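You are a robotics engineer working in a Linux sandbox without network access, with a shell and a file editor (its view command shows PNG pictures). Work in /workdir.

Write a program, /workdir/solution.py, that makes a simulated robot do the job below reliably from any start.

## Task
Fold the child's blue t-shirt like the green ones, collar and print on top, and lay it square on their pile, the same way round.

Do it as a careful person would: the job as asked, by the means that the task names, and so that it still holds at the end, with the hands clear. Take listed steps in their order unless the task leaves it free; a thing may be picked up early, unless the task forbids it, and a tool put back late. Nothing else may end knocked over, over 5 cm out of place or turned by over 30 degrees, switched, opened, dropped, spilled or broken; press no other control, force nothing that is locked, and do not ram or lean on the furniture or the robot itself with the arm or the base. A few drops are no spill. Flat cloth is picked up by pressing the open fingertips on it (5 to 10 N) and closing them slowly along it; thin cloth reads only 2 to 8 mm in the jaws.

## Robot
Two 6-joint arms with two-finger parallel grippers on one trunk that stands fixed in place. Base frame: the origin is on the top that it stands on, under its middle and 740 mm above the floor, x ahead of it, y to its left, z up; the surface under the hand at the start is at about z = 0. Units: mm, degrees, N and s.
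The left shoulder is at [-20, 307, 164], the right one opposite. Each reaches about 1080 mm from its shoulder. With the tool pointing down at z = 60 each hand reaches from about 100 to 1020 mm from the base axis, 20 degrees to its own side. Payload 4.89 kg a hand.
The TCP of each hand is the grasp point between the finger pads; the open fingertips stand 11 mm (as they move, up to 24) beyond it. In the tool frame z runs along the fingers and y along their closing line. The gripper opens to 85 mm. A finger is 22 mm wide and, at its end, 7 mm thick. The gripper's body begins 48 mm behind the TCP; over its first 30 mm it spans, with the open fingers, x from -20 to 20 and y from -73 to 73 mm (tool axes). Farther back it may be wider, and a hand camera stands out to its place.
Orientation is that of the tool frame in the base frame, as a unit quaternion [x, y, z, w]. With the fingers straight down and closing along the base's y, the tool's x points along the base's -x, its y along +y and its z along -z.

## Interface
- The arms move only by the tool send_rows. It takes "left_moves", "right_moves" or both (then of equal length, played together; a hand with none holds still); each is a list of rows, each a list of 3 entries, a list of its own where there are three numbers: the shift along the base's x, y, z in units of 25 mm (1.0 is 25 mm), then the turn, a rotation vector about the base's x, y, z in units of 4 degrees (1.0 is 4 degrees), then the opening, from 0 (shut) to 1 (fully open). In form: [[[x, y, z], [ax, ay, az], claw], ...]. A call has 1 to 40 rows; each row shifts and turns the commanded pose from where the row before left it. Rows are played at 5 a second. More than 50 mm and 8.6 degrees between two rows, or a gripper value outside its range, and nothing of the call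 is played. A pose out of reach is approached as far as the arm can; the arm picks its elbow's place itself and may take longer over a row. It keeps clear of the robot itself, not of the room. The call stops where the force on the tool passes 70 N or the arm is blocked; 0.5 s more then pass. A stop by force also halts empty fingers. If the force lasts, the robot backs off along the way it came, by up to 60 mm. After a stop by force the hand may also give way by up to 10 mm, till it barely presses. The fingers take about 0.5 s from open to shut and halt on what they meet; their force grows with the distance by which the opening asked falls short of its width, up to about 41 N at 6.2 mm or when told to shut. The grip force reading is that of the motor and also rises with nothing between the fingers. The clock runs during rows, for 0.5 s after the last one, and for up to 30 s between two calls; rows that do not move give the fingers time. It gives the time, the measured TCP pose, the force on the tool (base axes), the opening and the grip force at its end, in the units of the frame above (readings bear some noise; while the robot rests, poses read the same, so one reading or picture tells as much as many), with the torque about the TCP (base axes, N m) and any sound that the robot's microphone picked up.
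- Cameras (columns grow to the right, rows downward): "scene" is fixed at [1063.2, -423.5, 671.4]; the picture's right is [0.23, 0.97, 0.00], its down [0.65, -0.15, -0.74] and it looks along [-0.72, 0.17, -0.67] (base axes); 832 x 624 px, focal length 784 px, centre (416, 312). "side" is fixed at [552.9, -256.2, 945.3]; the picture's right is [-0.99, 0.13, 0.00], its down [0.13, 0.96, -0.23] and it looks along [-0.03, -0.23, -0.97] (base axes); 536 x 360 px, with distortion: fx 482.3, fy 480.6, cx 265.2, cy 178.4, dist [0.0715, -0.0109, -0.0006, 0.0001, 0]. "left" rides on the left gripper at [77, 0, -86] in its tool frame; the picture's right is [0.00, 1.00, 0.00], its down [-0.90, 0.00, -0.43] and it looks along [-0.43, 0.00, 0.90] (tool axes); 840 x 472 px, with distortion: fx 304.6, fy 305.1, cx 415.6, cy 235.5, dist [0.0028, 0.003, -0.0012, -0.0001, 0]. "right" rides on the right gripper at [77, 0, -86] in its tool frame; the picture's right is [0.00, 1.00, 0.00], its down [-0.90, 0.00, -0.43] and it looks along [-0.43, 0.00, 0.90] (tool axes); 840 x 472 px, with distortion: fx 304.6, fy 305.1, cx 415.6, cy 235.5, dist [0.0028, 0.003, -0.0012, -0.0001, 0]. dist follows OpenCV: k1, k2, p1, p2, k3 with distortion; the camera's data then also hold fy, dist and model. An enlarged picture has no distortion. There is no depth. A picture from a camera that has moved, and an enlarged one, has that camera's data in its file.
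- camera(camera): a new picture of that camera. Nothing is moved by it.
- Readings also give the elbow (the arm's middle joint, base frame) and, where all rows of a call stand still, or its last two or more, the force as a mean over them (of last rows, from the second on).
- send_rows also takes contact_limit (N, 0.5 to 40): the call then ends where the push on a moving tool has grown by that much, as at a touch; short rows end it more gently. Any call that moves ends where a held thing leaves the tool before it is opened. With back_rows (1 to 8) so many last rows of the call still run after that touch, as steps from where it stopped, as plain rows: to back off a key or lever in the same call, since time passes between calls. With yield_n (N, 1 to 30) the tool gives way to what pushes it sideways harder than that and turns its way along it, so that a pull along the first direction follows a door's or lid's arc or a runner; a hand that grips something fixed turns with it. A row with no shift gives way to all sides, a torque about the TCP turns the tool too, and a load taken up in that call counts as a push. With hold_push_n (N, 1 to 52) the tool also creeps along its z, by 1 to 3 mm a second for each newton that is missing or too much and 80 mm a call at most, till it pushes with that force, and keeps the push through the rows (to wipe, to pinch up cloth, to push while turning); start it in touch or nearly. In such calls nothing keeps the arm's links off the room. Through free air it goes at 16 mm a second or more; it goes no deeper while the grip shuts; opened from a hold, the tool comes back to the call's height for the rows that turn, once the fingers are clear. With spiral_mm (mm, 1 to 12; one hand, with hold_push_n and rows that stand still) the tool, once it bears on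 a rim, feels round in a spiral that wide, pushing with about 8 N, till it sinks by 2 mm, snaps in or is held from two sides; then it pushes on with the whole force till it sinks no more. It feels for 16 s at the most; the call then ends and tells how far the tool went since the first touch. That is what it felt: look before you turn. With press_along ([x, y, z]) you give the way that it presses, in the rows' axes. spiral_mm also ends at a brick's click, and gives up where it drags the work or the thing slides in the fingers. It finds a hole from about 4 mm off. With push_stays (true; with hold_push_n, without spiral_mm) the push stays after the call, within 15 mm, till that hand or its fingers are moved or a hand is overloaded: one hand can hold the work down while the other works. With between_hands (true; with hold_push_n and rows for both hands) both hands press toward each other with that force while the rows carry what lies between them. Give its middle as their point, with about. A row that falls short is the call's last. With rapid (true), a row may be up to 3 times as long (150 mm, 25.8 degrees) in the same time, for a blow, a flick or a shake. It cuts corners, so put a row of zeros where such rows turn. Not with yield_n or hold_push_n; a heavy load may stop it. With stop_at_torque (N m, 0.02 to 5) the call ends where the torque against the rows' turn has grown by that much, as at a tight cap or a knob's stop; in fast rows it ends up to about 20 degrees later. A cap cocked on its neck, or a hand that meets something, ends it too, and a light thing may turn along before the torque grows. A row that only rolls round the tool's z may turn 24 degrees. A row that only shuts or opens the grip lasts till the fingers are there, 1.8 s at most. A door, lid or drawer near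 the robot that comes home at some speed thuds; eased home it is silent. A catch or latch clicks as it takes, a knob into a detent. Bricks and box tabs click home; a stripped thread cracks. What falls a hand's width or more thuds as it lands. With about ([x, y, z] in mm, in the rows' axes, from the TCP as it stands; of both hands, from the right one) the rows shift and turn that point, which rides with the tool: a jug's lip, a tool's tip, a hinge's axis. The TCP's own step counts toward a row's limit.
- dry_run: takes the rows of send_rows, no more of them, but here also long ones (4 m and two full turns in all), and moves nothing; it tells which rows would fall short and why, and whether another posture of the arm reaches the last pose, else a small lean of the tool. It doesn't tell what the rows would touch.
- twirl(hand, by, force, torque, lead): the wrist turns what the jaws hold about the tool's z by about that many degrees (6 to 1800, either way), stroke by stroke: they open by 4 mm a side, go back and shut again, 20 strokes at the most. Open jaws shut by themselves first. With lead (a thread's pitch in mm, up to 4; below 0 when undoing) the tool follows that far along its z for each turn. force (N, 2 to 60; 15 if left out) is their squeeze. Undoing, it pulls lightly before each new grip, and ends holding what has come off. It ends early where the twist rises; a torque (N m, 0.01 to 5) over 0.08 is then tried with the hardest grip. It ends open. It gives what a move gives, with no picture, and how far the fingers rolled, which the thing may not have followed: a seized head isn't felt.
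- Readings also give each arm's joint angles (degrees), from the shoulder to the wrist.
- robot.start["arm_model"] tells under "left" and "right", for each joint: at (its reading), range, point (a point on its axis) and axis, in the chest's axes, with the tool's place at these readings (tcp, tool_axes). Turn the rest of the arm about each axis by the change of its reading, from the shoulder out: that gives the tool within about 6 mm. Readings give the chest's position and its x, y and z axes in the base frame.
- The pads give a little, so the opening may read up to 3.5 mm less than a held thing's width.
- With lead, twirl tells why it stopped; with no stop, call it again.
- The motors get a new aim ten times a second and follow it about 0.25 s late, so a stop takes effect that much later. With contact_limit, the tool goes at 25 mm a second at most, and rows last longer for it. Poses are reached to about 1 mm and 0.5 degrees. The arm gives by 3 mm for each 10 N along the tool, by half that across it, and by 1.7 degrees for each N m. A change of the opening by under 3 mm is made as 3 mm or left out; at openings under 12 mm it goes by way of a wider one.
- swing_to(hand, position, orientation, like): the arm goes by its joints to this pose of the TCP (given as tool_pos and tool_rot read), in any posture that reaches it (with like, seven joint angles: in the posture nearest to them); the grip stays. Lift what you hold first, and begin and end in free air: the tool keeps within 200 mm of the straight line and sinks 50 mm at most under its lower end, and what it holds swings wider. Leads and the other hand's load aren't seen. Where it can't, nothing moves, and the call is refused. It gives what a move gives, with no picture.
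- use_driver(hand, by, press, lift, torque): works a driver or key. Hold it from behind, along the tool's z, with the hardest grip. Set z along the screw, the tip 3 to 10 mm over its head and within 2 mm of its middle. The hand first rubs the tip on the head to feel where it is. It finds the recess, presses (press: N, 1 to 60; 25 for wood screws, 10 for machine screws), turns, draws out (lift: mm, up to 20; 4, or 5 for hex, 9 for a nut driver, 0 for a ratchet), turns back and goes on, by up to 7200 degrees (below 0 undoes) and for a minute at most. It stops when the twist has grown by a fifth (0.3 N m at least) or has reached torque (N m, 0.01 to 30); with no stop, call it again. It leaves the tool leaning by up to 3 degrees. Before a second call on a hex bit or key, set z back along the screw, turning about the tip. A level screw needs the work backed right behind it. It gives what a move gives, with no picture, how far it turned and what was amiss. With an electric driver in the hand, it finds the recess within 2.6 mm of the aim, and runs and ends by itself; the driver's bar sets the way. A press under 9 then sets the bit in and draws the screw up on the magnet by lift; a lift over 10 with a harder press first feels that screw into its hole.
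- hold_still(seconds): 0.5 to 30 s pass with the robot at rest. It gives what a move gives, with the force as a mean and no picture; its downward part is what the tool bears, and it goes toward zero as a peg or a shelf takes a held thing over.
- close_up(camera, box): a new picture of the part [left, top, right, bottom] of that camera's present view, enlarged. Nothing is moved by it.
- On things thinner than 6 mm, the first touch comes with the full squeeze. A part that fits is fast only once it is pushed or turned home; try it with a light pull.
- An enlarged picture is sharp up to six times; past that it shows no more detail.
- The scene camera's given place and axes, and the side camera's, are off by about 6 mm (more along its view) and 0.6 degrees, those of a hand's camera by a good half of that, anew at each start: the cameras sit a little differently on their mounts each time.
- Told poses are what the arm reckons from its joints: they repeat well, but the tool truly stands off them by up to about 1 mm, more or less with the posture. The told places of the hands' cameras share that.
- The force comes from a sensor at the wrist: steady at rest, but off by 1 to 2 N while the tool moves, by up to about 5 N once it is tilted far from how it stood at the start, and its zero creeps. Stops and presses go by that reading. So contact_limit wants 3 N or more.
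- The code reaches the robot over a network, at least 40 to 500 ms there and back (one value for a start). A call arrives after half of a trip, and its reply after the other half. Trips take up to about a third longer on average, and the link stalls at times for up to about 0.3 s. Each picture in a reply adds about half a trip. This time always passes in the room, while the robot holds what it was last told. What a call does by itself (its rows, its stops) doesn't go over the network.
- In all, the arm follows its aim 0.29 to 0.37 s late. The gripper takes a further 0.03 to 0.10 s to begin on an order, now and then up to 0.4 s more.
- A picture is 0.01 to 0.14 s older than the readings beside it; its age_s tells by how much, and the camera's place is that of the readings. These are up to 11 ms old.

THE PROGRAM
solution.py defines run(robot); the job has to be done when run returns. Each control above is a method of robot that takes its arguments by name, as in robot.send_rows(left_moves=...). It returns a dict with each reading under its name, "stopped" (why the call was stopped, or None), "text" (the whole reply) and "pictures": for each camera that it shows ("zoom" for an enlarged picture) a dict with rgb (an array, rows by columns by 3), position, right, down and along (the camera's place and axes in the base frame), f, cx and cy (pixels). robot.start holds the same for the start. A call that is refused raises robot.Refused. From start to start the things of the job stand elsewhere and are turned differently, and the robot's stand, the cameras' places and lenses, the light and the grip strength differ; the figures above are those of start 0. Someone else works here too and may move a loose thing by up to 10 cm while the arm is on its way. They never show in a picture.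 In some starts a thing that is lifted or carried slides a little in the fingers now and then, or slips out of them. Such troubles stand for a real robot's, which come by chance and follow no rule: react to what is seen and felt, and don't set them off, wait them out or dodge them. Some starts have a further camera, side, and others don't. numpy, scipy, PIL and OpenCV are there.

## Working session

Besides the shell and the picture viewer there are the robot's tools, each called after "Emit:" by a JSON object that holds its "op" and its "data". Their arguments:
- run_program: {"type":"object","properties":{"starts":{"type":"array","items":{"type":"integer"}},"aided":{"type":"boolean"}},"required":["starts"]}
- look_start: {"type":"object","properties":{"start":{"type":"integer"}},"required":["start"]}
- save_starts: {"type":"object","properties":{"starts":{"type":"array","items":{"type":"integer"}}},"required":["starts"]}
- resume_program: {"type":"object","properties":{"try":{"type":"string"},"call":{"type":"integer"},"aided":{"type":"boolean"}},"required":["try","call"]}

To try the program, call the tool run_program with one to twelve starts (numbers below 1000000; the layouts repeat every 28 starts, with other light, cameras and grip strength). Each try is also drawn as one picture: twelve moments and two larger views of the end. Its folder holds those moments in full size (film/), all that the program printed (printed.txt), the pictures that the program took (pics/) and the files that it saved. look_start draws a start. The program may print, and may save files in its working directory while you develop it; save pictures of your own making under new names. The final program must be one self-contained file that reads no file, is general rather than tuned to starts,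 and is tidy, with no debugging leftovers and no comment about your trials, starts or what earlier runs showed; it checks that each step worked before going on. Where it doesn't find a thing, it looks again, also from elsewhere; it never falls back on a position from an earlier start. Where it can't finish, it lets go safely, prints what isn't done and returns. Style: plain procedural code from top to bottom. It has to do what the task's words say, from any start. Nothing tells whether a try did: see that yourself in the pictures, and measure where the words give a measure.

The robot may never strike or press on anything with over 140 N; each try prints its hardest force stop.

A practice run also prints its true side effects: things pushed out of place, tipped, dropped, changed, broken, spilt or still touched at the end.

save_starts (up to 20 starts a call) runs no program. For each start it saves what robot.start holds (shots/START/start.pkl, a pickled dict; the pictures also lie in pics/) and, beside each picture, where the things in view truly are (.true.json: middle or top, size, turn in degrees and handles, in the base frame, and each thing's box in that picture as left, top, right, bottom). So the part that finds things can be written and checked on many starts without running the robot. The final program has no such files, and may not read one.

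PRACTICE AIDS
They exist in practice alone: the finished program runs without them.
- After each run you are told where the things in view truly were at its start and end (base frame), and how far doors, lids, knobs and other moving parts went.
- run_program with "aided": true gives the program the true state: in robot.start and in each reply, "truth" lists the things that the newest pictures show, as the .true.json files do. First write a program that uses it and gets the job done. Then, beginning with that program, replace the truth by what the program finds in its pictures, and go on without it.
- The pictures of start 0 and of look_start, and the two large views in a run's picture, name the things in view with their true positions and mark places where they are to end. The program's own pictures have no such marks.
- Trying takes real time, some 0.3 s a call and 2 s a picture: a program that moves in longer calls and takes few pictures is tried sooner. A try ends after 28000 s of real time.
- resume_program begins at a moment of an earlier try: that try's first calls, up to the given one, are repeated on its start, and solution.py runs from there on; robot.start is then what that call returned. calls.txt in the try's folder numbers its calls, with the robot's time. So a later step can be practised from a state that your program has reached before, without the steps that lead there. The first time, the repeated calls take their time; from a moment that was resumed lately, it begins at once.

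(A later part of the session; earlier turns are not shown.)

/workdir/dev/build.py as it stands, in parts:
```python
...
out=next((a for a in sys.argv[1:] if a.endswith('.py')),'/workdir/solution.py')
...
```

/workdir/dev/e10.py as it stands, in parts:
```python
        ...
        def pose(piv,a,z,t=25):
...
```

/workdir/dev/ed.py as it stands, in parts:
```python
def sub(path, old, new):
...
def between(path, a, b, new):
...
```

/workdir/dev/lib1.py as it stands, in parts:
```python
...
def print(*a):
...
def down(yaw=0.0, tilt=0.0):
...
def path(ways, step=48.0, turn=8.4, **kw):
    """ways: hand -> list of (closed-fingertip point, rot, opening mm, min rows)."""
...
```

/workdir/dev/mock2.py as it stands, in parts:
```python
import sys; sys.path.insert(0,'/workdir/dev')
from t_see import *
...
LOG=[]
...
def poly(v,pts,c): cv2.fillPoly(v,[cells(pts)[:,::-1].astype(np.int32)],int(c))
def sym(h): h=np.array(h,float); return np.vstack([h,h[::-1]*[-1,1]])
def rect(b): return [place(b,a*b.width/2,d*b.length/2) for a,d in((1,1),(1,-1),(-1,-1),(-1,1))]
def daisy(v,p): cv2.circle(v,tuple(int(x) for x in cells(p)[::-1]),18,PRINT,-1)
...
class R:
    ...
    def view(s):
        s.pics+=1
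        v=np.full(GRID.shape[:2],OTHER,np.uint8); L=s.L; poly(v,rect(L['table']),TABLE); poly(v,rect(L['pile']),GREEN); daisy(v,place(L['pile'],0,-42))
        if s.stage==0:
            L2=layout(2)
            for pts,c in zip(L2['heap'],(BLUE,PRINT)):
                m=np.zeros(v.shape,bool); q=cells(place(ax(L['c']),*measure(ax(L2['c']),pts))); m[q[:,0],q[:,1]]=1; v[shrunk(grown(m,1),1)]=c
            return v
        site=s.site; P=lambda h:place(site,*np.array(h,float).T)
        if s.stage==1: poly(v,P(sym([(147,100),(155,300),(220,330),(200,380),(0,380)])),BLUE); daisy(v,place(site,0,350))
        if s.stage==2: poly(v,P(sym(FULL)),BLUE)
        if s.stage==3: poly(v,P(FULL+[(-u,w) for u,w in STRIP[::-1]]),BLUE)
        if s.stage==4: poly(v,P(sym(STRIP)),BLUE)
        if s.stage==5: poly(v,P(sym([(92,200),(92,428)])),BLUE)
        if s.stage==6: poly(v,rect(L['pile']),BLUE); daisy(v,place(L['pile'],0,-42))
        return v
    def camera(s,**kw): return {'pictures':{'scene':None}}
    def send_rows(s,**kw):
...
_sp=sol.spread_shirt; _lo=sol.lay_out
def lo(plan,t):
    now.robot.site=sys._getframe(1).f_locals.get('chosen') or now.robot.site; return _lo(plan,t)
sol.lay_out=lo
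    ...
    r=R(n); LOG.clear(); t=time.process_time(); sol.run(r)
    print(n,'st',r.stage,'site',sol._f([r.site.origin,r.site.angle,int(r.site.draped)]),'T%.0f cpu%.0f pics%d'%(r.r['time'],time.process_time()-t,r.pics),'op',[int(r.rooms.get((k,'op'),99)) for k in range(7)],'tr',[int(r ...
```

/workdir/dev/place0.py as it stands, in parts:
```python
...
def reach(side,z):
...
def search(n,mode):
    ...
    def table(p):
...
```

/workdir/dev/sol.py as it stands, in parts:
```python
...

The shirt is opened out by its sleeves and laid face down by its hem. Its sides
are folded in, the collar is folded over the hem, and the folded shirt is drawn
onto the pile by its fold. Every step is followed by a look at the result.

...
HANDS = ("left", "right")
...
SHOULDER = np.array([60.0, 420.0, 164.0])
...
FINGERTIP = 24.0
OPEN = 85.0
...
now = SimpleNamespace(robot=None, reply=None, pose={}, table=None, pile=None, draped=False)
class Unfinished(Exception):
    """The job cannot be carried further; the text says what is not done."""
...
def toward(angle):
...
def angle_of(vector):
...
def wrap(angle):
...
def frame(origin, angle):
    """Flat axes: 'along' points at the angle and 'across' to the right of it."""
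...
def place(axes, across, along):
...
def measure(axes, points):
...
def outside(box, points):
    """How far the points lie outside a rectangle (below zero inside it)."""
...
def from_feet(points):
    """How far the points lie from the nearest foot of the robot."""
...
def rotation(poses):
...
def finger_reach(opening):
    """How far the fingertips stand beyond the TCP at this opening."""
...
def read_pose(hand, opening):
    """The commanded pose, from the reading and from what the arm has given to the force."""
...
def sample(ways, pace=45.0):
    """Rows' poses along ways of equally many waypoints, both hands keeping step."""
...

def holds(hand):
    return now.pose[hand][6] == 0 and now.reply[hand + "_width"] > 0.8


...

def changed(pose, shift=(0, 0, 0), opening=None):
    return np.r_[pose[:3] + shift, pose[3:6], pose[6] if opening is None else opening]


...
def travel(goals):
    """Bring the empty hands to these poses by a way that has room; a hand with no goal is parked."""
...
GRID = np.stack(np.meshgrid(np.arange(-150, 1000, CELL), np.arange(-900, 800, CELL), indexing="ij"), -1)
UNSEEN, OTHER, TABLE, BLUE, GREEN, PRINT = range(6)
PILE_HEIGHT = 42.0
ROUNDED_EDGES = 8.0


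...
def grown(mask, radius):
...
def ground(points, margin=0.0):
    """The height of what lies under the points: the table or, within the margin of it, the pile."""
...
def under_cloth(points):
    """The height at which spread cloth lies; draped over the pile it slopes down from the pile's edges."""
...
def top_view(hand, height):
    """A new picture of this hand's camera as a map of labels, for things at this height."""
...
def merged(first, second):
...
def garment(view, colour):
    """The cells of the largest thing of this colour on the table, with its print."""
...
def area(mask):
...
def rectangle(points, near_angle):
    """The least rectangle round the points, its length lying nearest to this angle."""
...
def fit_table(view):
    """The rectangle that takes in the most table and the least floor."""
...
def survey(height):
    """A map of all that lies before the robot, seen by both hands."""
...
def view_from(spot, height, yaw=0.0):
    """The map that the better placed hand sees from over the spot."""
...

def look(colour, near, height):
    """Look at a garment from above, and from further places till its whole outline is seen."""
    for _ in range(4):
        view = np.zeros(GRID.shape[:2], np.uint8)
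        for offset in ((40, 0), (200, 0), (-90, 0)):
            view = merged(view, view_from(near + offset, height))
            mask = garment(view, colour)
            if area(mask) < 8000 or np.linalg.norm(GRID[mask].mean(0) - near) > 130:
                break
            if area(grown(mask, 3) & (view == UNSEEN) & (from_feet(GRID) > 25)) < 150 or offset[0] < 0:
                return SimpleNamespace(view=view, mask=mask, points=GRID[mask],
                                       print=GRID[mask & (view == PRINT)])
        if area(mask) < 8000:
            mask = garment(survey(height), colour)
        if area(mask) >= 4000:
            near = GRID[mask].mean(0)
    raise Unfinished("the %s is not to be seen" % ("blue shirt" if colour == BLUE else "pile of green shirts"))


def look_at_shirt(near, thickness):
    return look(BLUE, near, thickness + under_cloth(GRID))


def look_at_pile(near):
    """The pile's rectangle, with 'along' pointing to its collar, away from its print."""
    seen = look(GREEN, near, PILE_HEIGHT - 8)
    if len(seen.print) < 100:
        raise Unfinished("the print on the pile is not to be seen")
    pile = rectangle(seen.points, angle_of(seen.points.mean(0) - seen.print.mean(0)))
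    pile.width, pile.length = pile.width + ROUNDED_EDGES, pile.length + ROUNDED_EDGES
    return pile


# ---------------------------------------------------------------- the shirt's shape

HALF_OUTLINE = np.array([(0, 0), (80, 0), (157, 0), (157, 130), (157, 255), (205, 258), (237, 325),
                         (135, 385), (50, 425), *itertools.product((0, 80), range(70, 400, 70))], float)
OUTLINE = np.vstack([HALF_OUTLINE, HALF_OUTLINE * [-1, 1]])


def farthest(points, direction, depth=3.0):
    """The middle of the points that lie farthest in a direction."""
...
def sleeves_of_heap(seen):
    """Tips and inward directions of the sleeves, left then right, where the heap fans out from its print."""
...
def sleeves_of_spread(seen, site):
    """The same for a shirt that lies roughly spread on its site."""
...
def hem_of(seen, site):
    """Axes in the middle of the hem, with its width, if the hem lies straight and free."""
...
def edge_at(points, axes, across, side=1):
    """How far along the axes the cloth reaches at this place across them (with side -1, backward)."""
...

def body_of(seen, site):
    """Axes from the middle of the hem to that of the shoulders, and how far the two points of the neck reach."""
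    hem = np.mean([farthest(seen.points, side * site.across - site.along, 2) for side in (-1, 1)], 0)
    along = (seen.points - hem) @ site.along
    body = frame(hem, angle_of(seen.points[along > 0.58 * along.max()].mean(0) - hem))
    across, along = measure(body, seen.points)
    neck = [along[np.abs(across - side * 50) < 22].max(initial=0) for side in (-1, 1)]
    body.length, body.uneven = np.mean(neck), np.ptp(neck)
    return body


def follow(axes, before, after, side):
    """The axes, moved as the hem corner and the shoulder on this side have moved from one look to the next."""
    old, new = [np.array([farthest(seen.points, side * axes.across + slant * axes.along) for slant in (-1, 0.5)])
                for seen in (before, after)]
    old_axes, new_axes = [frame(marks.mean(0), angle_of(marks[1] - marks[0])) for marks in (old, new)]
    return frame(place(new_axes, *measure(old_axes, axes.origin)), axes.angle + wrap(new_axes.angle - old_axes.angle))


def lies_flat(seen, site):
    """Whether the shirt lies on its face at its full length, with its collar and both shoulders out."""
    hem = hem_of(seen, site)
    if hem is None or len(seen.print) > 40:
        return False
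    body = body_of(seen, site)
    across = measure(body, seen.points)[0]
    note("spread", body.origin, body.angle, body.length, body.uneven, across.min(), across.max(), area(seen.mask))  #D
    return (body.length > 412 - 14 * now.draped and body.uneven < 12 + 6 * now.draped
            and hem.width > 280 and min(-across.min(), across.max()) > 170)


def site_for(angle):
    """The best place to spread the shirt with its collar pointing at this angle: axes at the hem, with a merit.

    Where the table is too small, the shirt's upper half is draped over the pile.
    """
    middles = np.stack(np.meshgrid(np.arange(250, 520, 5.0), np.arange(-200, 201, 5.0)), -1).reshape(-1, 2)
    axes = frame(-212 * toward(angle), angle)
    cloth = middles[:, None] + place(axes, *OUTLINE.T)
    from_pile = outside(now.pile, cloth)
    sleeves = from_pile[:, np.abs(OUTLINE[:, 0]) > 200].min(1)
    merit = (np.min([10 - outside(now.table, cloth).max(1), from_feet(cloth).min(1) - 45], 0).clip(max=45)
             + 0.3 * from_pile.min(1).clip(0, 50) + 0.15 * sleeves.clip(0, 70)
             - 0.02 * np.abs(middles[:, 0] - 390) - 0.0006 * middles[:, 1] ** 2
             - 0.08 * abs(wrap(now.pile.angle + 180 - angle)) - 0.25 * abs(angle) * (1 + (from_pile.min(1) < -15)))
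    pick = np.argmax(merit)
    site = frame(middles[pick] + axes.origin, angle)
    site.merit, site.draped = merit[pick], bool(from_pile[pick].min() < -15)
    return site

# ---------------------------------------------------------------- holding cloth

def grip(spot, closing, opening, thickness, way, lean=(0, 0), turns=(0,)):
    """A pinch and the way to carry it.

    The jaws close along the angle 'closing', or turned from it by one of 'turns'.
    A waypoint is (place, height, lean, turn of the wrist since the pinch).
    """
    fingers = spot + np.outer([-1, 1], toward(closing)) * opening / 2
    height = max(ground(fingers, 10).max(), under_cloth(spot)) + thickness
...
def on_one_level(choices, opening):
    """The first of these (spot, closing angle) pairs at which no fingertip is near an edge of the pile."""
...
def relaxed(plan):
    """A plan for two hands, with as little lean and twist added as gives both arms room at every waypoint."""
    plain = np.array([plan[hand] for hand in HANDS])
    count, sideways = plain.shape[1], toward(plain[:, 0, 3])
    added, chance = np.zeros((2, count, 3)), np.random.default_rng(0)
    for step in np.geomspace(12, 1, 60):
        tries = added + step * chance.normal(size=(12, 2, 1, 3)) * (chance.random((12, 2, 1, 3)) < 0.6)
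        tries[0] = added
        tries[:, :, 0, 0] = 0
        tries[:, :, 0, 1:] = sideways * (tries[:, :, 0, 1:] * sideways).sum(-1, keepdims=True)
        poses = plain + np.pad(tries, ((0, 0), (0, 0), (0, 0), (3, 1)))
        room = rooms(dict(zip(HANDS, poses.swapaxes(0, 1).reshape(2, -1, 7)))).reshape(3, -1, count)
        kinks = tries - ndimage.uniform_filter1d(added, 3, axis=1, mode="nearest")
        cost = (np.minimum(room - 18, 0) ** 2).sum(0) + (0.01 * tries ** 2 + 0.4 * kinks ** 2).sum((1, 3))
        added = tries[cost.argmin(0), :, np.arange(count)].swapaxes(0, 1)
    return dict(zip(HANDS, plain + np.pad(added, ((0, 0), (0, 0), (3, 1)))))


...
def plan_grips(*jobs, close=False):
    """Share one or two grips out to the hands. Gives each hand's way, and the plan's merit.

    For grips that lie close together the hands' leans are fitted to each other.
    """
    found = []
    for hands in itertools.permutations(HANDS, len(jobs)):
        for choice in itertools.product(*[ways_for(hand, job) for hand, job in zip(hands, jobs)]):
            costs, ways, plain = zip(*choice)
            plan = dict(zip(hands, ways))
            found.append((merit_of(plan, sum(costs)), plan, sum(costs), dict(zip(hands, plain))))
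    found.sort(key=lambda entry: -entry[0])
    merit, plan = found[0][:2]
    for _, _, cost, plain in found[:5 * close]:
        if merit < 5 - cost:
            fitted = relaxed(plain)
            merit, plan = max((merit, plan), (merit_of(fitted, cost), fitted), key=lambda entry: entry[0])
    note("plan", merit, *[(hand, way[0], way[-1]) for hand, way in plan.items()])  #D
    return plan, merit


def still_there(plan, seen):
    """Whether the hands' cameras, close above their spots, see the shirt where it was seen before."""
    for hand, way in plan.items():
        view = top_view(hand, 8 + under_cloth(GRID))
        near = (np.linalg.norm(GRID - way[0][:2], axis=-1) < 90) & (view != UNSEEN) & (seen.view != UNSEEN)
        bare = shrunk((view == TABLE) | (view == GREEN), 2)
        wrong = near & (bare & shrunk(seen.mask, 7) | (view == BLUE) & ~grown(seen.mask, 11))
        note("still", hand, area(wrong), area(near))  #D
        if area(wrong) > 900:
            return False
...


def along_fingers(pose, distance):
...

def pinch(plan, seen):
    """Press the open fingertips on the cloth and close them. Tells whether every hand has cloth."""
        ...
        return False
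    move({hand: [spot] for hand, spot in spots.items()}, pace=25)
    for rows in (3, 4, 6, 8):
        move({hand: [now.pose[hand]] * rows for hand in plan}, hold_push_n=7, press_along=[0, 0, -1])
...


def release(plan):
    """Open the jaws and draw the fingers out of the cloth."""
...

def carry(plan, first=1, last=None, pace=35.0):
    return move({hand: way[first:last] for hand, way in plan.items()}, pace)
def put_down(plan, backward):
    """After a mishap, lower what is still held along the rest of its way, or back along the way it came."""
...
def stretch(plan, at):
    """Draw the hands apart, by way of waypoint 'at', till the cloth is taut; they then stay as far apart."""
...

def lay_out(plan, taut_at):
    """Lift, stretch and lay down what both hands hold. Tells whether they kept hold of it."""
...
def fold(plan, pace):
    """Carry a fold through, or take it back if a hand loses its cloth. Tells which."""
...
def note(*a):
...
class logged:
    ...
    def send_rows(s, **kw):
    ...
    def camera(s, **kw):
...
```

```bash
cd /workdir && cat > tmp/e1.py <<'E'
import sys; sys.path.insert(0,'/workdir/dev')
from ed import *
# ---- a_arm
sub('a_arm.py','''The shirt is opened out by its sleeves and laid face down by its hem. Its sides
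are folded in, the collar is folded over the hem, and the folded shirt is drawn
onto the pile by its fold. Every step is followed by a look at the result.''','''The shirt is opened out by its sleeves and drawn flat, face down, by its hem. Its
sides are folded in, its hem is laid on its shoulders, and it is then lifted by
the fold and laid on the pile face up. Every step is followed by a look at the result.''')
between('a_arm.py','def holds(hand):','def changed(','''def rows_for(ways):
    """The rows that take the hands from where they are through these poses."""
    rows = {}
    for hand, poses in ways.items():
        poses = np.vstack([now.pose[hand], poses])
        turns = rotation(poses)
        shifts = np.diff(poses[:, :3] - turns.apply([0, 0, FINGERTIP]), axis=0) / 25
        twists = (turns[1:] * turns[:-1].inv()).as_rotvec(degrees=True) / 4
        rows[hand + "_moves"] = [[shift.tolist(), twist.tolist(), float(np.clip(opening / OPEN, 0, 1))]
                                 for shift, twist, opening in zip(shifts, twists, poses[1:, 6])]
    return rows


def in_reach(ways):
    """Whether the robot itself finds these waypoints in reach, going on from where the hands are."""
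    poses = sample(ways, 20)
    picks = np.linspace(0, len(next(iter(poses.values()))) - 1, 40).astype(int)
    text = now.robot.dry_run(**rows_for({hand: poses[hand][picks] for hand in ways}))["text"]
    note("dry", text[:300])  #D
    return "fall short" not in text


def holds(hand):
    return now.pose[hand][6] == 0 and now.reply[hand + "_width"] > 0.8


def move(ways, pace=45.0, **options):
    """Move the hands through these waypoints. Tells whether they got there with what they held."""
    held = [hand for hand in ways if holds(hand) and ways[hand][-1][6] == 0]
    ahead = sample({hand: [now.pose[hand], *way] for hand, way in ways.items()}, pace)
    ahead = {hand: poses[1:] for hand, poses in ahead.items()}
    for _ in range(12):
        now.reply = now.robot.send_rows(**rows_for({hand: poses[:40] for hand, poses in ahead.items()}), **options)
        stopped, arrived = now.reply["stopped"], True
        for hand, poses in ahead.items():
            aim = poses[:40][-1]
            reached = read_pose(hand, aim[6])
            short = np.linalg.norm(reached[:3] - aim[:3]) > 12
            now.pose[hand] = reached if stopped or short or "hold_push_n" in options else aim
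            arrived &= not short or "hold_push_n" in options
        if not all(holds(hand) for hand in held):
            return False
        if stopped and "left the tool" in stopped:
            row = re.search(r"row (\\d+)", stopped)
            done = int(row.group(1)) if row else 1
            ahead = {hand: [now.pose[hand], *poses[min(done, len(poses) - 1):]] for hand, poses in ahead.items()}
            ahead = {hand: poses[1:] for hand, poses in sample(ahead, pace + 1).items()}
        elif stopped or not arrived:
            return False
        else:
            ahead = {hand: poses[40:] for hand, poses in ahead.items()}
            if not len(next(iter(ahead.values()))):
                return True
    return False


''')
# ---- b_see
between('b_see.py','def look(colour, near, height):','def look(colour, near, height):','''def sighting(view, colour):
    mask = garment(view, colour)
    return SimpleNamespace(view=view, mask=mask, points=GRID[mask], print=GRID[mask & (view == PRINT)])


def glance(colour, height):
    """What the two hands see of a garment from where they are."""
    return sighting(merged(*[top_view(hand, height) for hand in HANDS]), colour)


''')
between('b_see.py','def look(colour, near, height):',None,'''def look(colour, near, height):
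    """Look at a garment from above, and from further places till its whole outline is seen."""
    for _ in range(4):
        view = np.zeros(GRID.shape[:2], np.uint8)
        for offset in ((40, 0), (200, 0), (-90, 0)):
            view = merged(view, view_from(near + offset, height))
            seen = sighting(view, colour)
            if area(seen.mask) < 8000 or np.linalg.norm(seen.points.mean(0) - near) > 130:
                break
            if area(grown(seen.mask, 3) & (view == UNSEEN) & (from_feet(GRID) > 25)) < 150 or offset[0] < 0:
                return seen
        if area(seen.mask) < 8000:
            seen = sighting(survey(height), colour)
        if area(seen.mask) >= 4000:
            near = seen.points.mean(0)
    raise Unfinished("the %s is not to be seen" % ("blue shirt" if colour == BLUE else "pile of green shirts"))


def pile_of(seen):
    """The pile's rectangle, with 'along' pointing to its collar, away from its print."""
    if len(seen.print) < 100:
        return None
    pile = rectangle(seen.points, angle_of(seen.points.mean(0) - seen.print.mean(0)))
    pile.width, pile.length = pile.width + ROUNDED_EDGES, pile.length + ROUNDED_EDGES
    return pile


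def look_at_pile(near):
    for shift in (0, 60, -60):
        pile = pile_of(look(GREEN, near + [shift, 0], PILE_TOP))
        if pile:
            note("pile", pile.origin, pile.angle, pile.width, pile.length)  #D
            return pile
    raise Unfinished("the print on the pile is not to be seen")


def look_at_shirt(near, thickness):
    """Look at the blue shirt, and at the pile too if bare table shows where that was."""
    seen = look(BLUE, near, thickness + under_cloth(GRID))
    if area((seen.view == TABLE) & (outside(now.pile, GRID) < -40)) > 600:
        now.pile = look_at_pile(now.pile.origin)
    return seen

''')
sub('b_see.py','PILE_HEIGHT = 42.0\n','PILE_HEIGHT = 42.0\nPILE_TOP = PILE_HEIGHT - 8\n')
# ---- c_shape
between('c_shape.py','def body_of(','def follow(','''def shoulders_of(points, axes):
    """How far across the axes the middle of the shoulders lies, and how far along them the points of the neck."""
    across, along = measure(axes, points)
    middle = np.percentile(across[np.abs(along - along.max() + 85) < 25], [1, 99]).mean()
    return np.array([middle, np.mean([along[np.abs(across - middle - side * 50) < 22].max(initial=0) for side in (-1, 1)])])


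def body_of(seen, site):
    """Axes from the middle of the hem to that of the shoulders, with the length to the points of the neck."""
    hem = np.mean([farthest(seen.points, side * site.across - site.along, 2) for side in (-1, 1)], 0)
    along = (seen.points - hem) @ site.along
    body = frame(hem, angle_of(seen.points[along > 0.58 * along.max()].mean(0) - hem))
    body.length = shoulders_of(seen.points, body)[1]
    return body


''')
between('c_shape.py','def lies_flat(',None,'''def lies_flat(seen, site):
    """Whether the shirt lies on its face at its full length, with both shoulders and sleeves out."""
    hem = hem_of(seen, site)
    if hem is None or len(seen.print) > 40:
        return False
    body = body_of(seen, site)
    across = measure(body, seen.points)[0]
    shoulders = [edge_at(seen.points, body, side * 110) for side in (-1, 1)]
    note("spread", body.origin, body.angle, body.length, shoulders, across.min(), across.max(), area(seen.mask))  #D
    return (body.length > 402 and np.min(shoulders) > 376 - 6 * now.draped
            and hem.width > 280 and min(-across.min(), across.max()) > 170)


def site_for(angle):
    """The best place to spread the shirt with its collar pointing at this angle: axes at the hem, with a merit.

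    Where the table is too small, the shirt's upper half is draped over the pile.
    The shirt is first laid farther along, by the site's lead, and then drawn back.
    """
    middles = np.stack(np.meshgrid(np.arange(250, 520, 5.0), np.arange(-200, 201, 5.0)), -1).reshape(-1, 2)
    axes = frame(-235 * toward(angle), angle)
    cloth = middles[:, None] + place(axes, *OUTLINE.T)
    from_pile = outside(now.pile, cloth)
    sleeves = from_pile[:, np.abs(OUTLINE[:, 0]) > 200].min(1)
    first_laid = middles[:, None] + place(axes, np.array([-200, 200]), 410)
    merit = ((10 - outside(now.table, cloth).max(1)).clip(max=45) - 0.15 * outside(now.table, first_laid).max(1).clip(0)
             + 3 * (from_feet(cloth).min(1) - 55).clip(max=0) + 0.1 * from_feet(cloth).min(1).clip(max=90)
             + 0.3 * from_pile.min(1).clip(0, 50) + 0.3 * sleeves.clip(0, 70)
             - 0.02 * np.abs(middles[:, 0] - 390) - 0.0006 * middles[:, 1] ** 2
             - 0.08 * abs(wrap(now.pile.angle + 180 - angle)) - 0.25 * abs(angle) * (1 + (from_pile.min(1) < -15))
             - 0.15 * (from_pile.min(1) < -15) * middles[:, 0].clip(335) + 0.15 * 335 * (from_pile.min(1) < -15))
    pick = np.argmax(merit)
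    site = frame(middles[pick] + axes.origin, angle)
    site.merit, site.draped = merit[pick], bool(from_pile[pick].min() < -15)
    site.lead = next((lead for lead in (175, 160, 145, 130)
                      if outside(now.pile, place(site, np.array([-130, 130]), lead + 25)).min() > 30), 115)
    site.merit -= 0.1 * (175 - site.lead)
    return site

''')
# ---- d_hold
sub('d_hold.py','''        if merit < 5 - cost:
            fitted = relaxed(plain)''','''        if -80 < rough and merit < 8 - cost:
            fitted = relaxed(plain)''')
sub('d_hold.py','for _, _, cost, plain in found[:5 * close]:','for rough, _, cost, plain in found[:5 * close]:')
sub('d_hold.py','''    plain = np.array([plan[hand] for hand in HANDS])
    count, sideways''','''    plain = np.array([sample(plan, 80)[hand] for hand in HANDS])
    plain[:, 1:, 6] = 0
    count, sideways''')
between('d_hold.py','def pinch(plan, seen):','    move({hand: [spot] for','''def touching(pose):
    """The pose at which the open fingertips touch where the shut ones would."""
    corner = 11 * np.sin(np.radians(np.linalg.norm(pose[4:6])))
    return changed(pose, along_fingers(pose, FINGERTIP - finger_reach(pose[6])) + [0, 0, corner])


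def hover(plan):
    return travel({hand: changed(touching(way[0]), (0, 0, 70)) for hand, way in plan.items()})


def pinch(plan, seen):
    """Press the open fingertips on the cloth and close them. Tells whether every hand has cloth."""
    if not hover(plan) or not still_there(plan, seen):
        return False
    in_reach(plan)  #D
    spots = {hand: touching(way[0]) for hand, way in plan.items()}
''')
sub('d_hold.py','for rows in (3, 4, 6, 8):','for rows in (3, 4, 6, 8, 12):')
sub('d_hold.py','view = top_view(hand, 8 + under_cloth(GRID))','view = top_view(hand, seen.height)')
sub('b_see.py','''def sighting(view, colour):
    mask = garment(view, colour)
    return SimpleNamespace(view=view, mask=mask, points''','''def sighting(view, colour, height):
    mask = garment(view, colour)
    return SimpleNamespace(view=view, height=height, mask=mask, points''')
sub('b_see.py','for hand in HANDS]), colour)','for hand in HANDS]), colour, height)')
sub('b_see.py','seen = sighting(view, colour)','seen = sighting(view, colour, height)')
sub('b_see.py','sighting(survey(height), colour)','sighting(survey(height), colour, height)')
between('d_hold.py','def lay_out(',None,'''def lay_out(plan):
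    """Lift, stretch and lay down what both hands hold. Tells whether they kept hold of it."""
    apart = np.linalg.norm((plan["left"] - plan["right"])[:, :2], axis=1)
    taut_at = np.flatnonzero(np.abs(apart - apart[-1]) > 1)[-1] + 1
    kept = carry(plan, 1, taut_at) and stretch(plan, taut_at) and carry(plan, taut_at + 1, pace=40)
    if not kept:
        put_down(plan, backward=False)
    release(plan)
    return kept


def finish_fold(plan, kept):
    """Let go at the end of a fold, or take the fold back first if a hand has lost its cloth."""
    if not kept:
        put_down(plan, backward=True)
    release(plan)


def let_go():
    """Set down whatever the hands still hold, and take them clear."""
    holding = {hand: now.pose[hand] for hand in HANDS if holds(hand)}
    if holding:
        sink = min(pose[2] - ground(pose[:2], 60) - 30 for pose in holding.values())
        move({hand: [changed(pose, (0, 0, -max(sink, 0)))] for hand, pose in holding.items()})
        release({hand: [changed(pose, opening=40)] for hand, pose in holding.items()})
    travel({})

''')
sub('d_hold.py','def carry(plan, first=1, last=None, pace=35.0):','def carry(plan, first=1, last=None, pace=45.0):')
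E
python tmp/e1.py && cat > src/e_steps.py <<'E'
# ---------------------------------------------------------------- the steps of the job

UPRIGHT = (0, 0)


def sleeve_plan(sleeves, site, tries):
    """Lift the shirt by its sleeves and lay it down hem first, face down."""
    tips = np.array([tip for tip, _ in sleeves])
    raised = PILE_HEIGHT * site.draped
    turn = wrap(site.angle - 90 - angle_of(tips[1] - tips[0]))
    laid = frame(place(site, 0, site.lead), site.angle)
    halfway = frame((tips.mean(0) + place(laid, 0, -75)) / 2, site.angle - turn / 2)
    jobs = []
    for side, (tip, inward) in zip((-1, 1), sleeves):
        spot = tip + (17 + 4 * tries) * toward(inward)
        twist = wrap(site.angle + 90 * side - inward - turn) + turn
        way = [(spot, 130, UPRIGHT, 0), (place(halfway, side * 135, 0), 290, UPRIGHT, twist / 2),
               (place(laid, side * 170, -75), 365, UPRIGHT, twist)]
        way += [(place(laid, side * 214, along), z, UPRIGHT, twist)
                for along, z in ((-75, 365), (-60, 276), (-5, 191 + raised / 2), (155, 36 + raised), (235, 12 + raised))]
        jobs.append(grip(spot, inward, 44, 10, way, turns=(0, -30, 30, -60, 60, 90)))
    return plan_grips(*jobs, close=True)


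def hem_plan(hem, site, crease, tries):
    """Lift the hem till the shirt's top tips over its crease, then draw the shirt out flat.

    With no crease given, the whole shirt is lifted and laid down anew, collar first.
    """
    start = measure(site, hem.origin)[1]
    if crease is None:
        raised = PILE_HEIGHT * site.draped
        course = [(start + 120, 280), (290, 440 + raised), (385, 440 + raised), (375, 395 + raised),
                  (305, 312 + 0.7 * raised), (75, 70), (35, 35), (10, 8)]
    else:
        raised, length = under_cloth(place(site, 0, crease)), crease - start
        course = [(crease - back * length, up * length + share * raised)
                  for back, up, share in ((0.6, 0.77, 0.5), (0.32, 0.95, 0.8), (0.21, 1.07, 0.8), (0.57, 0.85, 0.5))]
        course += [(start - 30, 120), (75, 70), (35, 35), (10, 8)]
    jobs = []
    for side in (-1, 1):
        spot = place(hem, side * (hem.width / 2 - 19), 11 + 4 * tries)
        way = [(spot, 60, UPRIGHT, 0)]
        for step, (along, z) in enumerate(course[:2] + course[1:]):
            point = place(site, side * (hem.width / 2 - (22 if step < 2 else 4)), along)
            way.append((point, z + (z < 100) * ground(point, 25), UPRIGHT, wrap(site.angle - hem.angle)))
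        jobs.append(grip(spot, hem.angle, 28 + 5 * tries, 4, way))
    return plan_grips(*jobs, close=True)


def open_out(seen, site):
    """Open the shirt out by its sleeves. Gives the site on which it was laid."""
    for tries in range(4):
        sleeves = site and sleeves_of_spread(seen, site) or sleeves_of_heap(seen)
        if not sleeves:
            raise Unfinished("the shirt's sleeves are not to be found")
        choices = [(each, *sleeve_plan(sleeves, each, tries)) for each in map(site_for, (-75, -60, -15, 0, 15, 60, 75))]
        choices.sort(key=lambda choice: -choice[0].merit - choice[2])
        chosen, plan, _ = next((choice for choice in choices[:3] if hover(choice[1]) and in_reach(choice[1])), choices[0])
        note("site", chosen.origin, chosen.angle, chosen.merit, chosen.draped, chosen.lead)  #D
        if pinch(plan, seen):
            now.draped = chosen.draped
            lay_out(plan)
            return chosen
        seen = look_at_shirt(seen.points.mean(0), 12)
    raise Unfinished("the shirt's sleeves could not be picked up")


def spread_shirt(near):
    """Get the shirt to lie flat on its face. Gives its site and the last look at it."""
    site, seen = None, look_at_shirt(near, 12)
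    for _ in range(3):
        site, laid, misses = open_out(seen, site), 0, 0
        while True:
            seen = look_at_shirt(place(site, 0, 230 if laid else 290), 5)
            if laid and lies_flat(seen, site):
                return site, seen
            hem = hem_of(seen, site)
            if hem is None or laid == 3 or misses == 4:
                break
            crease = np.percentile(measure(site, seen.points)[1], 99)
            plan, _ = hem_plan(hem, site, None if laid else crease, misses)
            if pinch(plan, seen):
                lay_out(plan)
                laid, misses = laid + 1, 0
            else:
                misses += 1
    raise Unfinished("the shirt could not be spread flat")


def flap_grip(body, side, points, half_width, tries):
    """Take the flap by the outermost of these points and lay it over the fold line."""
    outward, opening = side * body.across, 28 + 5 * tries
    points = points[outside(now.table, points) < 0]
    points = points[points @ outward > (points @ outward).max() - 20]
    choices = []
    for turn, slant in itertools.product((0, 90), (0, -25, 25)):
        direction = toward(angle_of(outward) + slant)
        choices.append((farthest(points, direction) - (10 + 4 * tries) * direction, angle_of(outward) + turn))
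    spot, closing = on_one_level(choices, opening)
    across, along = measure(body, spot)
    line = place(body, side * half_width, along)
    low, high = under_cloth(spot), under_cloth(line)
    radius = np.hypot(side * across - half_width, high - low) - 4
    end = line - (radius + 2) * outward
    landing = max(under_cloth(end), ground(end, 25)) + 10
    way = [(line + (spot - line) * np.cos(arc) if arc < np.pi / 2 else line + (line - end) * np.cos(arc),
            0.85 * radius * np.sin(arc) + np.interp(arc, [0, np.pi / 2, np.pi], [low + 4, high + 7, landing]),
            15 * arc / np.pi * outward, 0) for arc in np.radians([35, 70, 105, 140, 180])]
    return grip(spot, closing, opening, 4, way, turns=(0, -25, 25))


def fold_side(body, seen, side):
    """Fold in all that lies beyond the fold line on one side. Gives the body's axes and the last look."""
    for tries in range(5):
        across, along = measure(body, seen.points)
        jobs = []
        for zone, half_width in ((np.abs(along - 28) < 5, now.pile.width / 2 - 4),
                                 (along > 235, now.pile.width / 2 - 2 - 5 * now.draped)):
            beyond = (side * across[zone]).max() - half_width if zone.any() else 0
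            note("beyond", side, beyond)  #D
            if beyond > 22 + 4 * now.draped:
                jobs.append(flap_grip(body, side, seen.points[zone], half_width, tries))
        if not jobs:
            return body, seen
        plan, _ = plan_grips(*jobs, close=len(jobs) == 2)
        if pinch(plan, seen):
            finish_fold(plan, carry(plan, pace=25))
        before, seen = seen, look_at_shirt(place(body, 0, 230), 7)
        body = follow(body, before, seen, -side)
        note("body", body.origin, body.angle)  #D
    raise Unfinished("a side of the shirt could not be folded in")


def half_plan(points, body, draw, tries):
    """Lay the hem on the shoulders, so that the shirt gets the pile's length.

    To draw the shirt off the pile on the way, the hem is first lifted straight up.
    """
    line = body.length - now.pile.length - 7
    across, along = measure(body, points)
    lower = np.percentile(across[along < 60], [1, 99])
    shift = shoulders_of(points, body)[0] - lower.mean()
    jobs = []
    for side, edge in zip((-1, 1), lower):
        offset = edge - side * 24
        start = edge_at(points, body, offset, -1) + 15 + 4 * tries
        spot, end = place(body, offset, start), place(body, offset + shift, 2 * line - start)
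        landing = ground(end - draw * body.along, 70 if draw else 25) + 20
        way = [(spot + (end - spot) * (1 - np.cos(arc)) / 2 - draw * body.along,
                0.8 * (line - start) * np.sin(arc) + np.interp(arc, [0, np.pi], [6, landing]),
                -35 * arc / np.pi * body.along, 0) for arc in np.radians(np.arange(15, 181, 15))]
        if draw:
            way = [(spot + 10 * body.along, z, UPRIGHT, 0) for z in (60, 125, 190, 250, 205)] + way[5:]
        jobs.append(grip(spot, body.angle, 32 + 5 * tries, 5, way))
    return plan_grips(*jobs, close=True)


def fold_in_half(axes, seen):
    """Fold the strip across. Gives the last look."""
    for tries in range(4):
        body = body_of(seen, axes)
        note("strip", body.origin, body.angle, body.length)  #D
        if body.length < 300:
            return seen
        draw = 170 * now.draped
        plan, _ = half_plan(seen.points, body, draw, tries)
        if pinch(plan, seen):
            top = np.argmax(plan["left"][:, 2]) + 1 if draw else 1
            kept = not draw or carry(plan, 1, top, 25)
            if draw and kept:
                points = glance(BLUE, 8 + under_cloth(GRID)).points
                planned = shoulders_of(seen.points, body) - [0, draw]
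                error = shoulders_of(points[np.abs(measure(body, points)[0]) < 150], body) - planned
                note("drawn", error)  #D
                for way in plan.values():
                    way[top:, :2] += np.outer(np.linspace(0, 1, len(way) - top),
                                              place(body, *error.clip(-70, 70)) - body.origin)
            finish_fold(plan, kept and carry(plan, top, pace=35))
        seen = look_at_shirt(place(axes, 0, 300 - draw), 15)
    raise Unfinished("the shirt could not be folded in half")


def packet_of(seen, collar_angle):
    """Axes in the middle of the folded shirt's fold, pointing to its collar, with its width and length."""
    box = rectangle(seen.points, collar_angle)
    across, along = measure(box, seen.points)
    left, right = np.percentile(across[np.abs(along - along.min() - 40) < 20], [0.5, 99.5])
    ends = [place(box, u, edge_at(seen.points, box, u, -1)) for u in (left + 25, right - 25)]
    packet = frame(np.mean(ends, 0), angle_of(ends[1] - ends[0]) + 90)
    packet.width, packet.length = right - left, box.length
    note("packet", packet.origin, packet.angle, packet.width, packet.length, box.angle, box.width, area(seen.mask))  #D
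    return packet


def laying_axes(pile):
    """Axes from the middle of the pile's collar edge to that of its fold."""
    return frame(place(pile, 0, pile.length / 2), pile.angle + 180)


def turnover_plan(packet, tries):
    """Lift the folded shirt by the corners of its fold, and lay it on the pile with its other side up.

    It hangs free on the way and is laid down collar first, as far on the pile as both hands reach.
    """
    goal, drop, opening = laying_axes(now.pile), now.pile.length, 36 + 5 * tries
    turn = wrap(goal.angle - packet.angle)
    course = [(-20, drop), (-20, drop - 22), (0, drop - 26), (25, drop - 32), (50, drop - 46), (75, drop - 64),
              (95, drop - 82), (115, drop - 101), (135, drop - 121), (160, drop - 147), (185, drop - 174),
              (drop - 26, 32), (drop - 12, 14)]
    far_shoulder = SHOULDER[:2] * [1, -np.sign(now.pile.origin[1])]
    ends = place(goal, np.array([-1, 1]) * (packet.width / 2 - 26), drop - 12) - far_shoulder
    short = next((back for back in range(0, 190, 3) if np.linalg.norm(ends - back * goal.along, axis=1).min() < 1040), 190)
    note("short", short)  #D
    jobs = []
    for side in (-1, 1):
        edge = packet.width / 2
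        choices = [(place(packet, side * (edge - inset), 14 + 4 * tries), packet.angle) for inset in (26, 16, 36, 46)]
        spot, closing = on_one_level(choices, opening)
        offset = measure(packet, spot)[0]
        way = [(place(packet, offset, along), z + under_cloth(place(packet, offset, along)), UPRIGHT, 0)
               for along, z in ((18, 30), (26, 60), (45, 105), (70, 150), (95, 195))]
        for share in np.linspace(0, 1, 16):
            axes = frame((1 - share) * place(packet, 0, 130) + share * place(goal, 0, -20 - short), packet.angle + share * turn)
            way.append((place(axes, offset, 0), PILE_HEIGHT + drop + 20, UPRIGHT, share * turn))
        way += [(place(goal, offset, along - short), PILE_HEIGHT + z, -20 * np.clip(along / drop, 0, 1) * goal.along, turn)
                for along, z in course]
        jobs.append(grip(spot, closing, opening, 10, way))
    return plan_grips(*jobs, close=True)


def follow_pile(plan, first):
    """If the pile is seen to have moved, move the rest of the plan with it."""
    old, new = now.pile, pile_of(glance(GREEN, PILE_TOP))
    note("pile now", new and (new.origin, new.angle, new.width, new.length))  #D
    if new and abs(new.width - old.width) + abs(new.length - old.length) < 25 and np.linalg.norm(new.origin - old.origin) > 15:
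        for way in plan.values():
            way[first:, :2] = place(new, *measure(old, way[first:, :2]))
            way[first:, 3] += wrap(new.angle - old.angle)
        now.pile = new


def look_on_pile():
    return look(BLUE, now.pile.origin, PILE_HEIGHT + 14)


def lay_on_pile(axes, seen):
    """Bring the folded shirt onto the pile. Gives the last look."""
    for tries in range(4):
        plan, _ = turnover_plan(packet_of(seen, axes.angle), tries)
        if pinch(plan, seen):
            descent = np.flatnonzero(plan["left"][:, 2] == plan["left"][:, 2].max())[-1] + 1
            if carry(plan, 1, descent, 35):
                follow_pile(plan, descent)
                if not carry(plan, descent, pace=25):
                    put_down(plan, backward=False)
                release(plan)
                return look_on_pile()
            finish_fold(plan, False)
        seen = look_at_shirt(seen.points.mean(0), 15)
    raise Unfinished("the folded shirt could not be picked up")


def draw_square(seen):
    """If the shirt lies short of the pile's far edge, draw it there by the middle of its fold. Gives the last look."""
    goal = laying_axes(now.pile)
    for tries in range(4):
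        packet = packet_of(seen, now.pile.angle)
        if measure(goal, packet.origin)[1] > now.pile.length - 12:
            break
        spot, end = place(packet, 0, 14 + 4 * tries), place(goal, 0, now.pile.length - 14 - 4 * tries)
        way = [(spot + share * (end - spot), PILE_HEIGHT + z, UPRIGHT, share * wrap(now.pile.angle - packet.angle))
               for share, z in ((0.05, 20), (0.9, 20), (1, 14))]
        plan, _ = plan_grips(grip(spot, packet.angle, 36 + 5 * tries, 10, way))
        if pinch(plan, seen):
            carry(plan, pace=15)
            release(plan)
        seen = look_on_pile()
    return seen


def check_result(seen):
    across, along = measure(now.pile, seen.points)
    beyond = np.array([across.max(), -across.min(), along.max(), -along.min()]) - np.repeat([now.pile.width, now.pile.length], 2) / 2
    note("beyond the pile", beyond, area(seen.mask), len(seen.print))  #D
    if len(seen.print) < 100 or measure(now.pile, seen.print)[1].mean() > 0:
        raise Unfinished("the shirt does not lie with its print on top as the green ones do")
    if beyond.max() > 15 or beyond.min() < -25:
        raise Unfinished("the shirt does not lie square on the pile")


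def find_things():
    """Find the table and the pile. Gives the rough place of the blue shirt."""
    view = survey(0.0)
    now.table = fit_table(view)
    note("table", now.table.origin, now.table.angle, now.table.width, now.table.length)  #D
    found = {}
    for colour in (GREEN, BLUE):
        mask = garment(view, colour)
        found[colour] = GRID[mask].mean(0) if area(mask) > 3000 else np.array([250.0, 0])
    now.pile = look_at_pile(found[GREEN])
    return found[BLUE]


def run(robot):
    robot = logged(robot)  #D
    now.robot, now.reply, now.draped = robot, robot.start, False
    now.pose = {hand: read_pose(hand, OPEN) for hand in HANDS}
    try:
        site, seen = spread_shirt(find_things())
        body, seen = fold_side(body_of(seen, site), seen, -1)
        body, seen = fold_side(body, seen, 1)
        seen = fold_in_half(body, seen)
        seen = lay_on_pile(body, seen)
        check_result(draw_square(seen))
    except (Unfinished, robot.Refused) as reason:
        print("Not done: %s." % reason)
    let_go()
E
python - <<'E'
import re
p='/workdir/dev/mock2.py'; s=open(p).read()
s=s.replace("    def camera(s,**kw):","    def dry_run(s,**kw):\n        assert all(len(v)<=40 for v in kw.values()); json.dumps(kw); return {'text':'every row is in reach'}\n    def camera(s,**kw):")
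s=s.replace("def lo(plan,t):","def lo(plan):").replace("return _lo(plan,t)","return _lo(plan)")
s=s.replace("P(sym([(147,100),(155,300),(220,330),(200,380),(0,380)])),BLUE); daisy(v,place(site,0,350))","P(sym([(147,site.lead),(155,site.lead+190),(220,site.lead+220),(200,site.lead+255),(0,site.lead+255)])),BLUE); daisy(v,place(site,0,site.lead+230))")
s=s.replace("        if s.stage==4: poly(v,P(sym(STRIP)),BLUE)\n","        if s.stage==4: poly(v,P(sym([(87,20),(94,230),(50,260),(0,245)] if sol.now.pose['left'][6]==0 else STRIP)),BLUE)\n")
s=s.replace("P(sym([(92,200),(92,428)]))","P(sym([(92,200-170*site.draped),(92,428-170*site.draped)]))")
s=s.replace("if s.stage==6: poly(v,rect(L['pile']),BLUE); daisy(v,place(L['pile'],0,-42))","if s.stage>=6:\n            b=L['pile']; sh=[a[1] for a in LOG if a[0]=='short'][-1]*(s.stage==6); poly(v,np.array(rect(b))+sh*b.along,BLUE); daisy(v,place(b,0,sh-42))")
s=s.replace("int(r.site.draped)]","int(r.site.draped),r.site.lead]").replace("range(7)","range(8)")
s=s.replace("[-5:],flush=True)","[-6:],'short',[a[1] for a in LOG if a[0]=='short'],flush=True)")
open(p,'w').write(s)
E
export OMP_NUM_THREADS=1 OPENBLAS_NUM_THREADS=1; python dev/build.py /workdir/dev/sol.py; time python dev/mock2.py -v 20 2>&1 | cut -c1-200 | grep -v "^  still"
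```

```text
/workdir/dev/sol.py 1195 lines
  table (-1.5 -138) 45 852 1266
  pile (469 -25) -130 194 234
  plan 16 (left (332 333 10 102 0.0 0.0 44) (571 -56 54 105 0.0 0.0 0.0)) (right (242 119 10 204 0.0 0.0 44) (158 -166 54 105 0.0 0.0 0.0))
  plan 16 (left (332 333 10 102 0.0 0.0 44) (608 25 54 120 0.0 0.0 0.0)) (right (242 119 10 204 0.0 0.0 44) (237 -189 54 120 0.0 0.0 0.0))
  plan 16 (left (332 333 10 -78 0.0 0.0 44) (574 156 54 -15 0.0 0.0 0.0)) (right (242 119 10 24 0.0 0.0 44) (464 -257 54 -15 0.0 0.0 0.0))
  plan 16 (left (332 333 10 -78 0.0 0.0 44) (510 214 54 0.0 0.0 0.0 0.0)) (right (242 119 10 24 0.0 0.0 44) (510 -214 54 0.0 0.0 0.0 0.0))
  plan 16 (left (332 333 10 -78 0.0 0.0 44) (459 262 54 15 0.0 0.0 0.0)) (right (242 119 10 24 0.0 0.0 44) (569 -151 54 15 0.0 0.0 0.0))
  plan 16 (left (332 333 10 -78 0.0 0.0 44) (222 183 54 60 0.0 0.0 0.0)) (right (242 119 10 24 0.0 0.0 44) (593 -31 54 60 0.0 0.0 0.0))
  plan 10 (left (332 333 10 -108 0.0 0.0 44) (158 171 54 45 0.0 0.0 0.0)) (right (242 119 10 24 0.0 0.0 44) (571 61 54 75 0.0 0.0 0.0))
  dry every row is in reach
  site (100 0.0) 0.0 66 True 175
  dry every row is in reach
  hem (275 0.0) 0.0 294 1.0 -1.0
  plan 15 (left (286 128 4.0 90 0.0 0.0 28) (110 143 8.0 90 0.0 0.0 0.0)) (right (286 -128 4.0 90 0.0 0.0 28) (110 -143 8.0 90 0.0 0.0 0.0))
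  dry every row is in reach
  hem (101 0.0) 0.0 310 1.0 -1.0
  spread (101 0.0) 0.0 429 (401 401) -240 240 142384
  beyond -1 63
  beyond -1 150
  plan 16 (right (128 145 4.0 180 0.0 0.0 28) (128 43 10 180 -0.0 15 0.0)) (left (425 228 4.0 0.0 0.0 0.0 28) (425 -50 52 0.0 -0.0 15 0.0))
  dry every row is in reach
  body (101 -0.0) 0.0
  beyond -1 -5.1
  beyond -1 3.9
  beyond 1 63
  beyond 1 150
  plan 16 (left (130 -145 4.0 -180 0.0 0.0 28) (130 -43 10 -180 0.0 -15 0.0)) (right (425 -228 4.0 0.0 0.0 0.0 28) (425 53 52 0.0 0.0 -15 0.0))
  dry every row is in reach
  body (101 -0.0) 0.0
  beyond 1 -5.1
  beyond 1 4.0
  strip (101 -0.7) 0.1 429
  plan 15 (left (115 64 5.0 -90 0.0 0.0 32) (294 64 20 -90 -35 -0.1 0.0)) (right (115 -64 5.0 90 0.0 0.0 32) (294 -64 62 90 -35 -0.1 0.0))
  dry every row is in reach
  drawn (-0.3 0.0)
  strip (131 -0.7) 0.2 227
  packet (130 0.0) 0.0 184 228 0.0 184 42764
  short 0
  plan 15 (left (144 66 10 -90 0.0 0.0 36) (485 98 56 -40 -12 -15 0.0)) (right (144 -66 10 90 0.0 0.0 36) (587 13 56 140 -12 -15 0.0))
  dry every row is in reach
  pile now ((469 -25) -130 194 234)
  packet (541 62) 230 184 226 -130 186 42048
  beyond the pile (-4.0 -4.0 -4.0 -4.0) 42048 1009
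20 st 6 site ((100 0.0) 0.0 1 175) T142 cpu17 pics28 op [27, 23, 36, 37, 28, 17, 99, 99] tr [23, 62, 36, 37, 33, 33, 23, 99] plans [10, 15, 15, 15, 15, 14] short [0]
real	0m20.401s
user	0m17.602s
sys	0m0.674s
```

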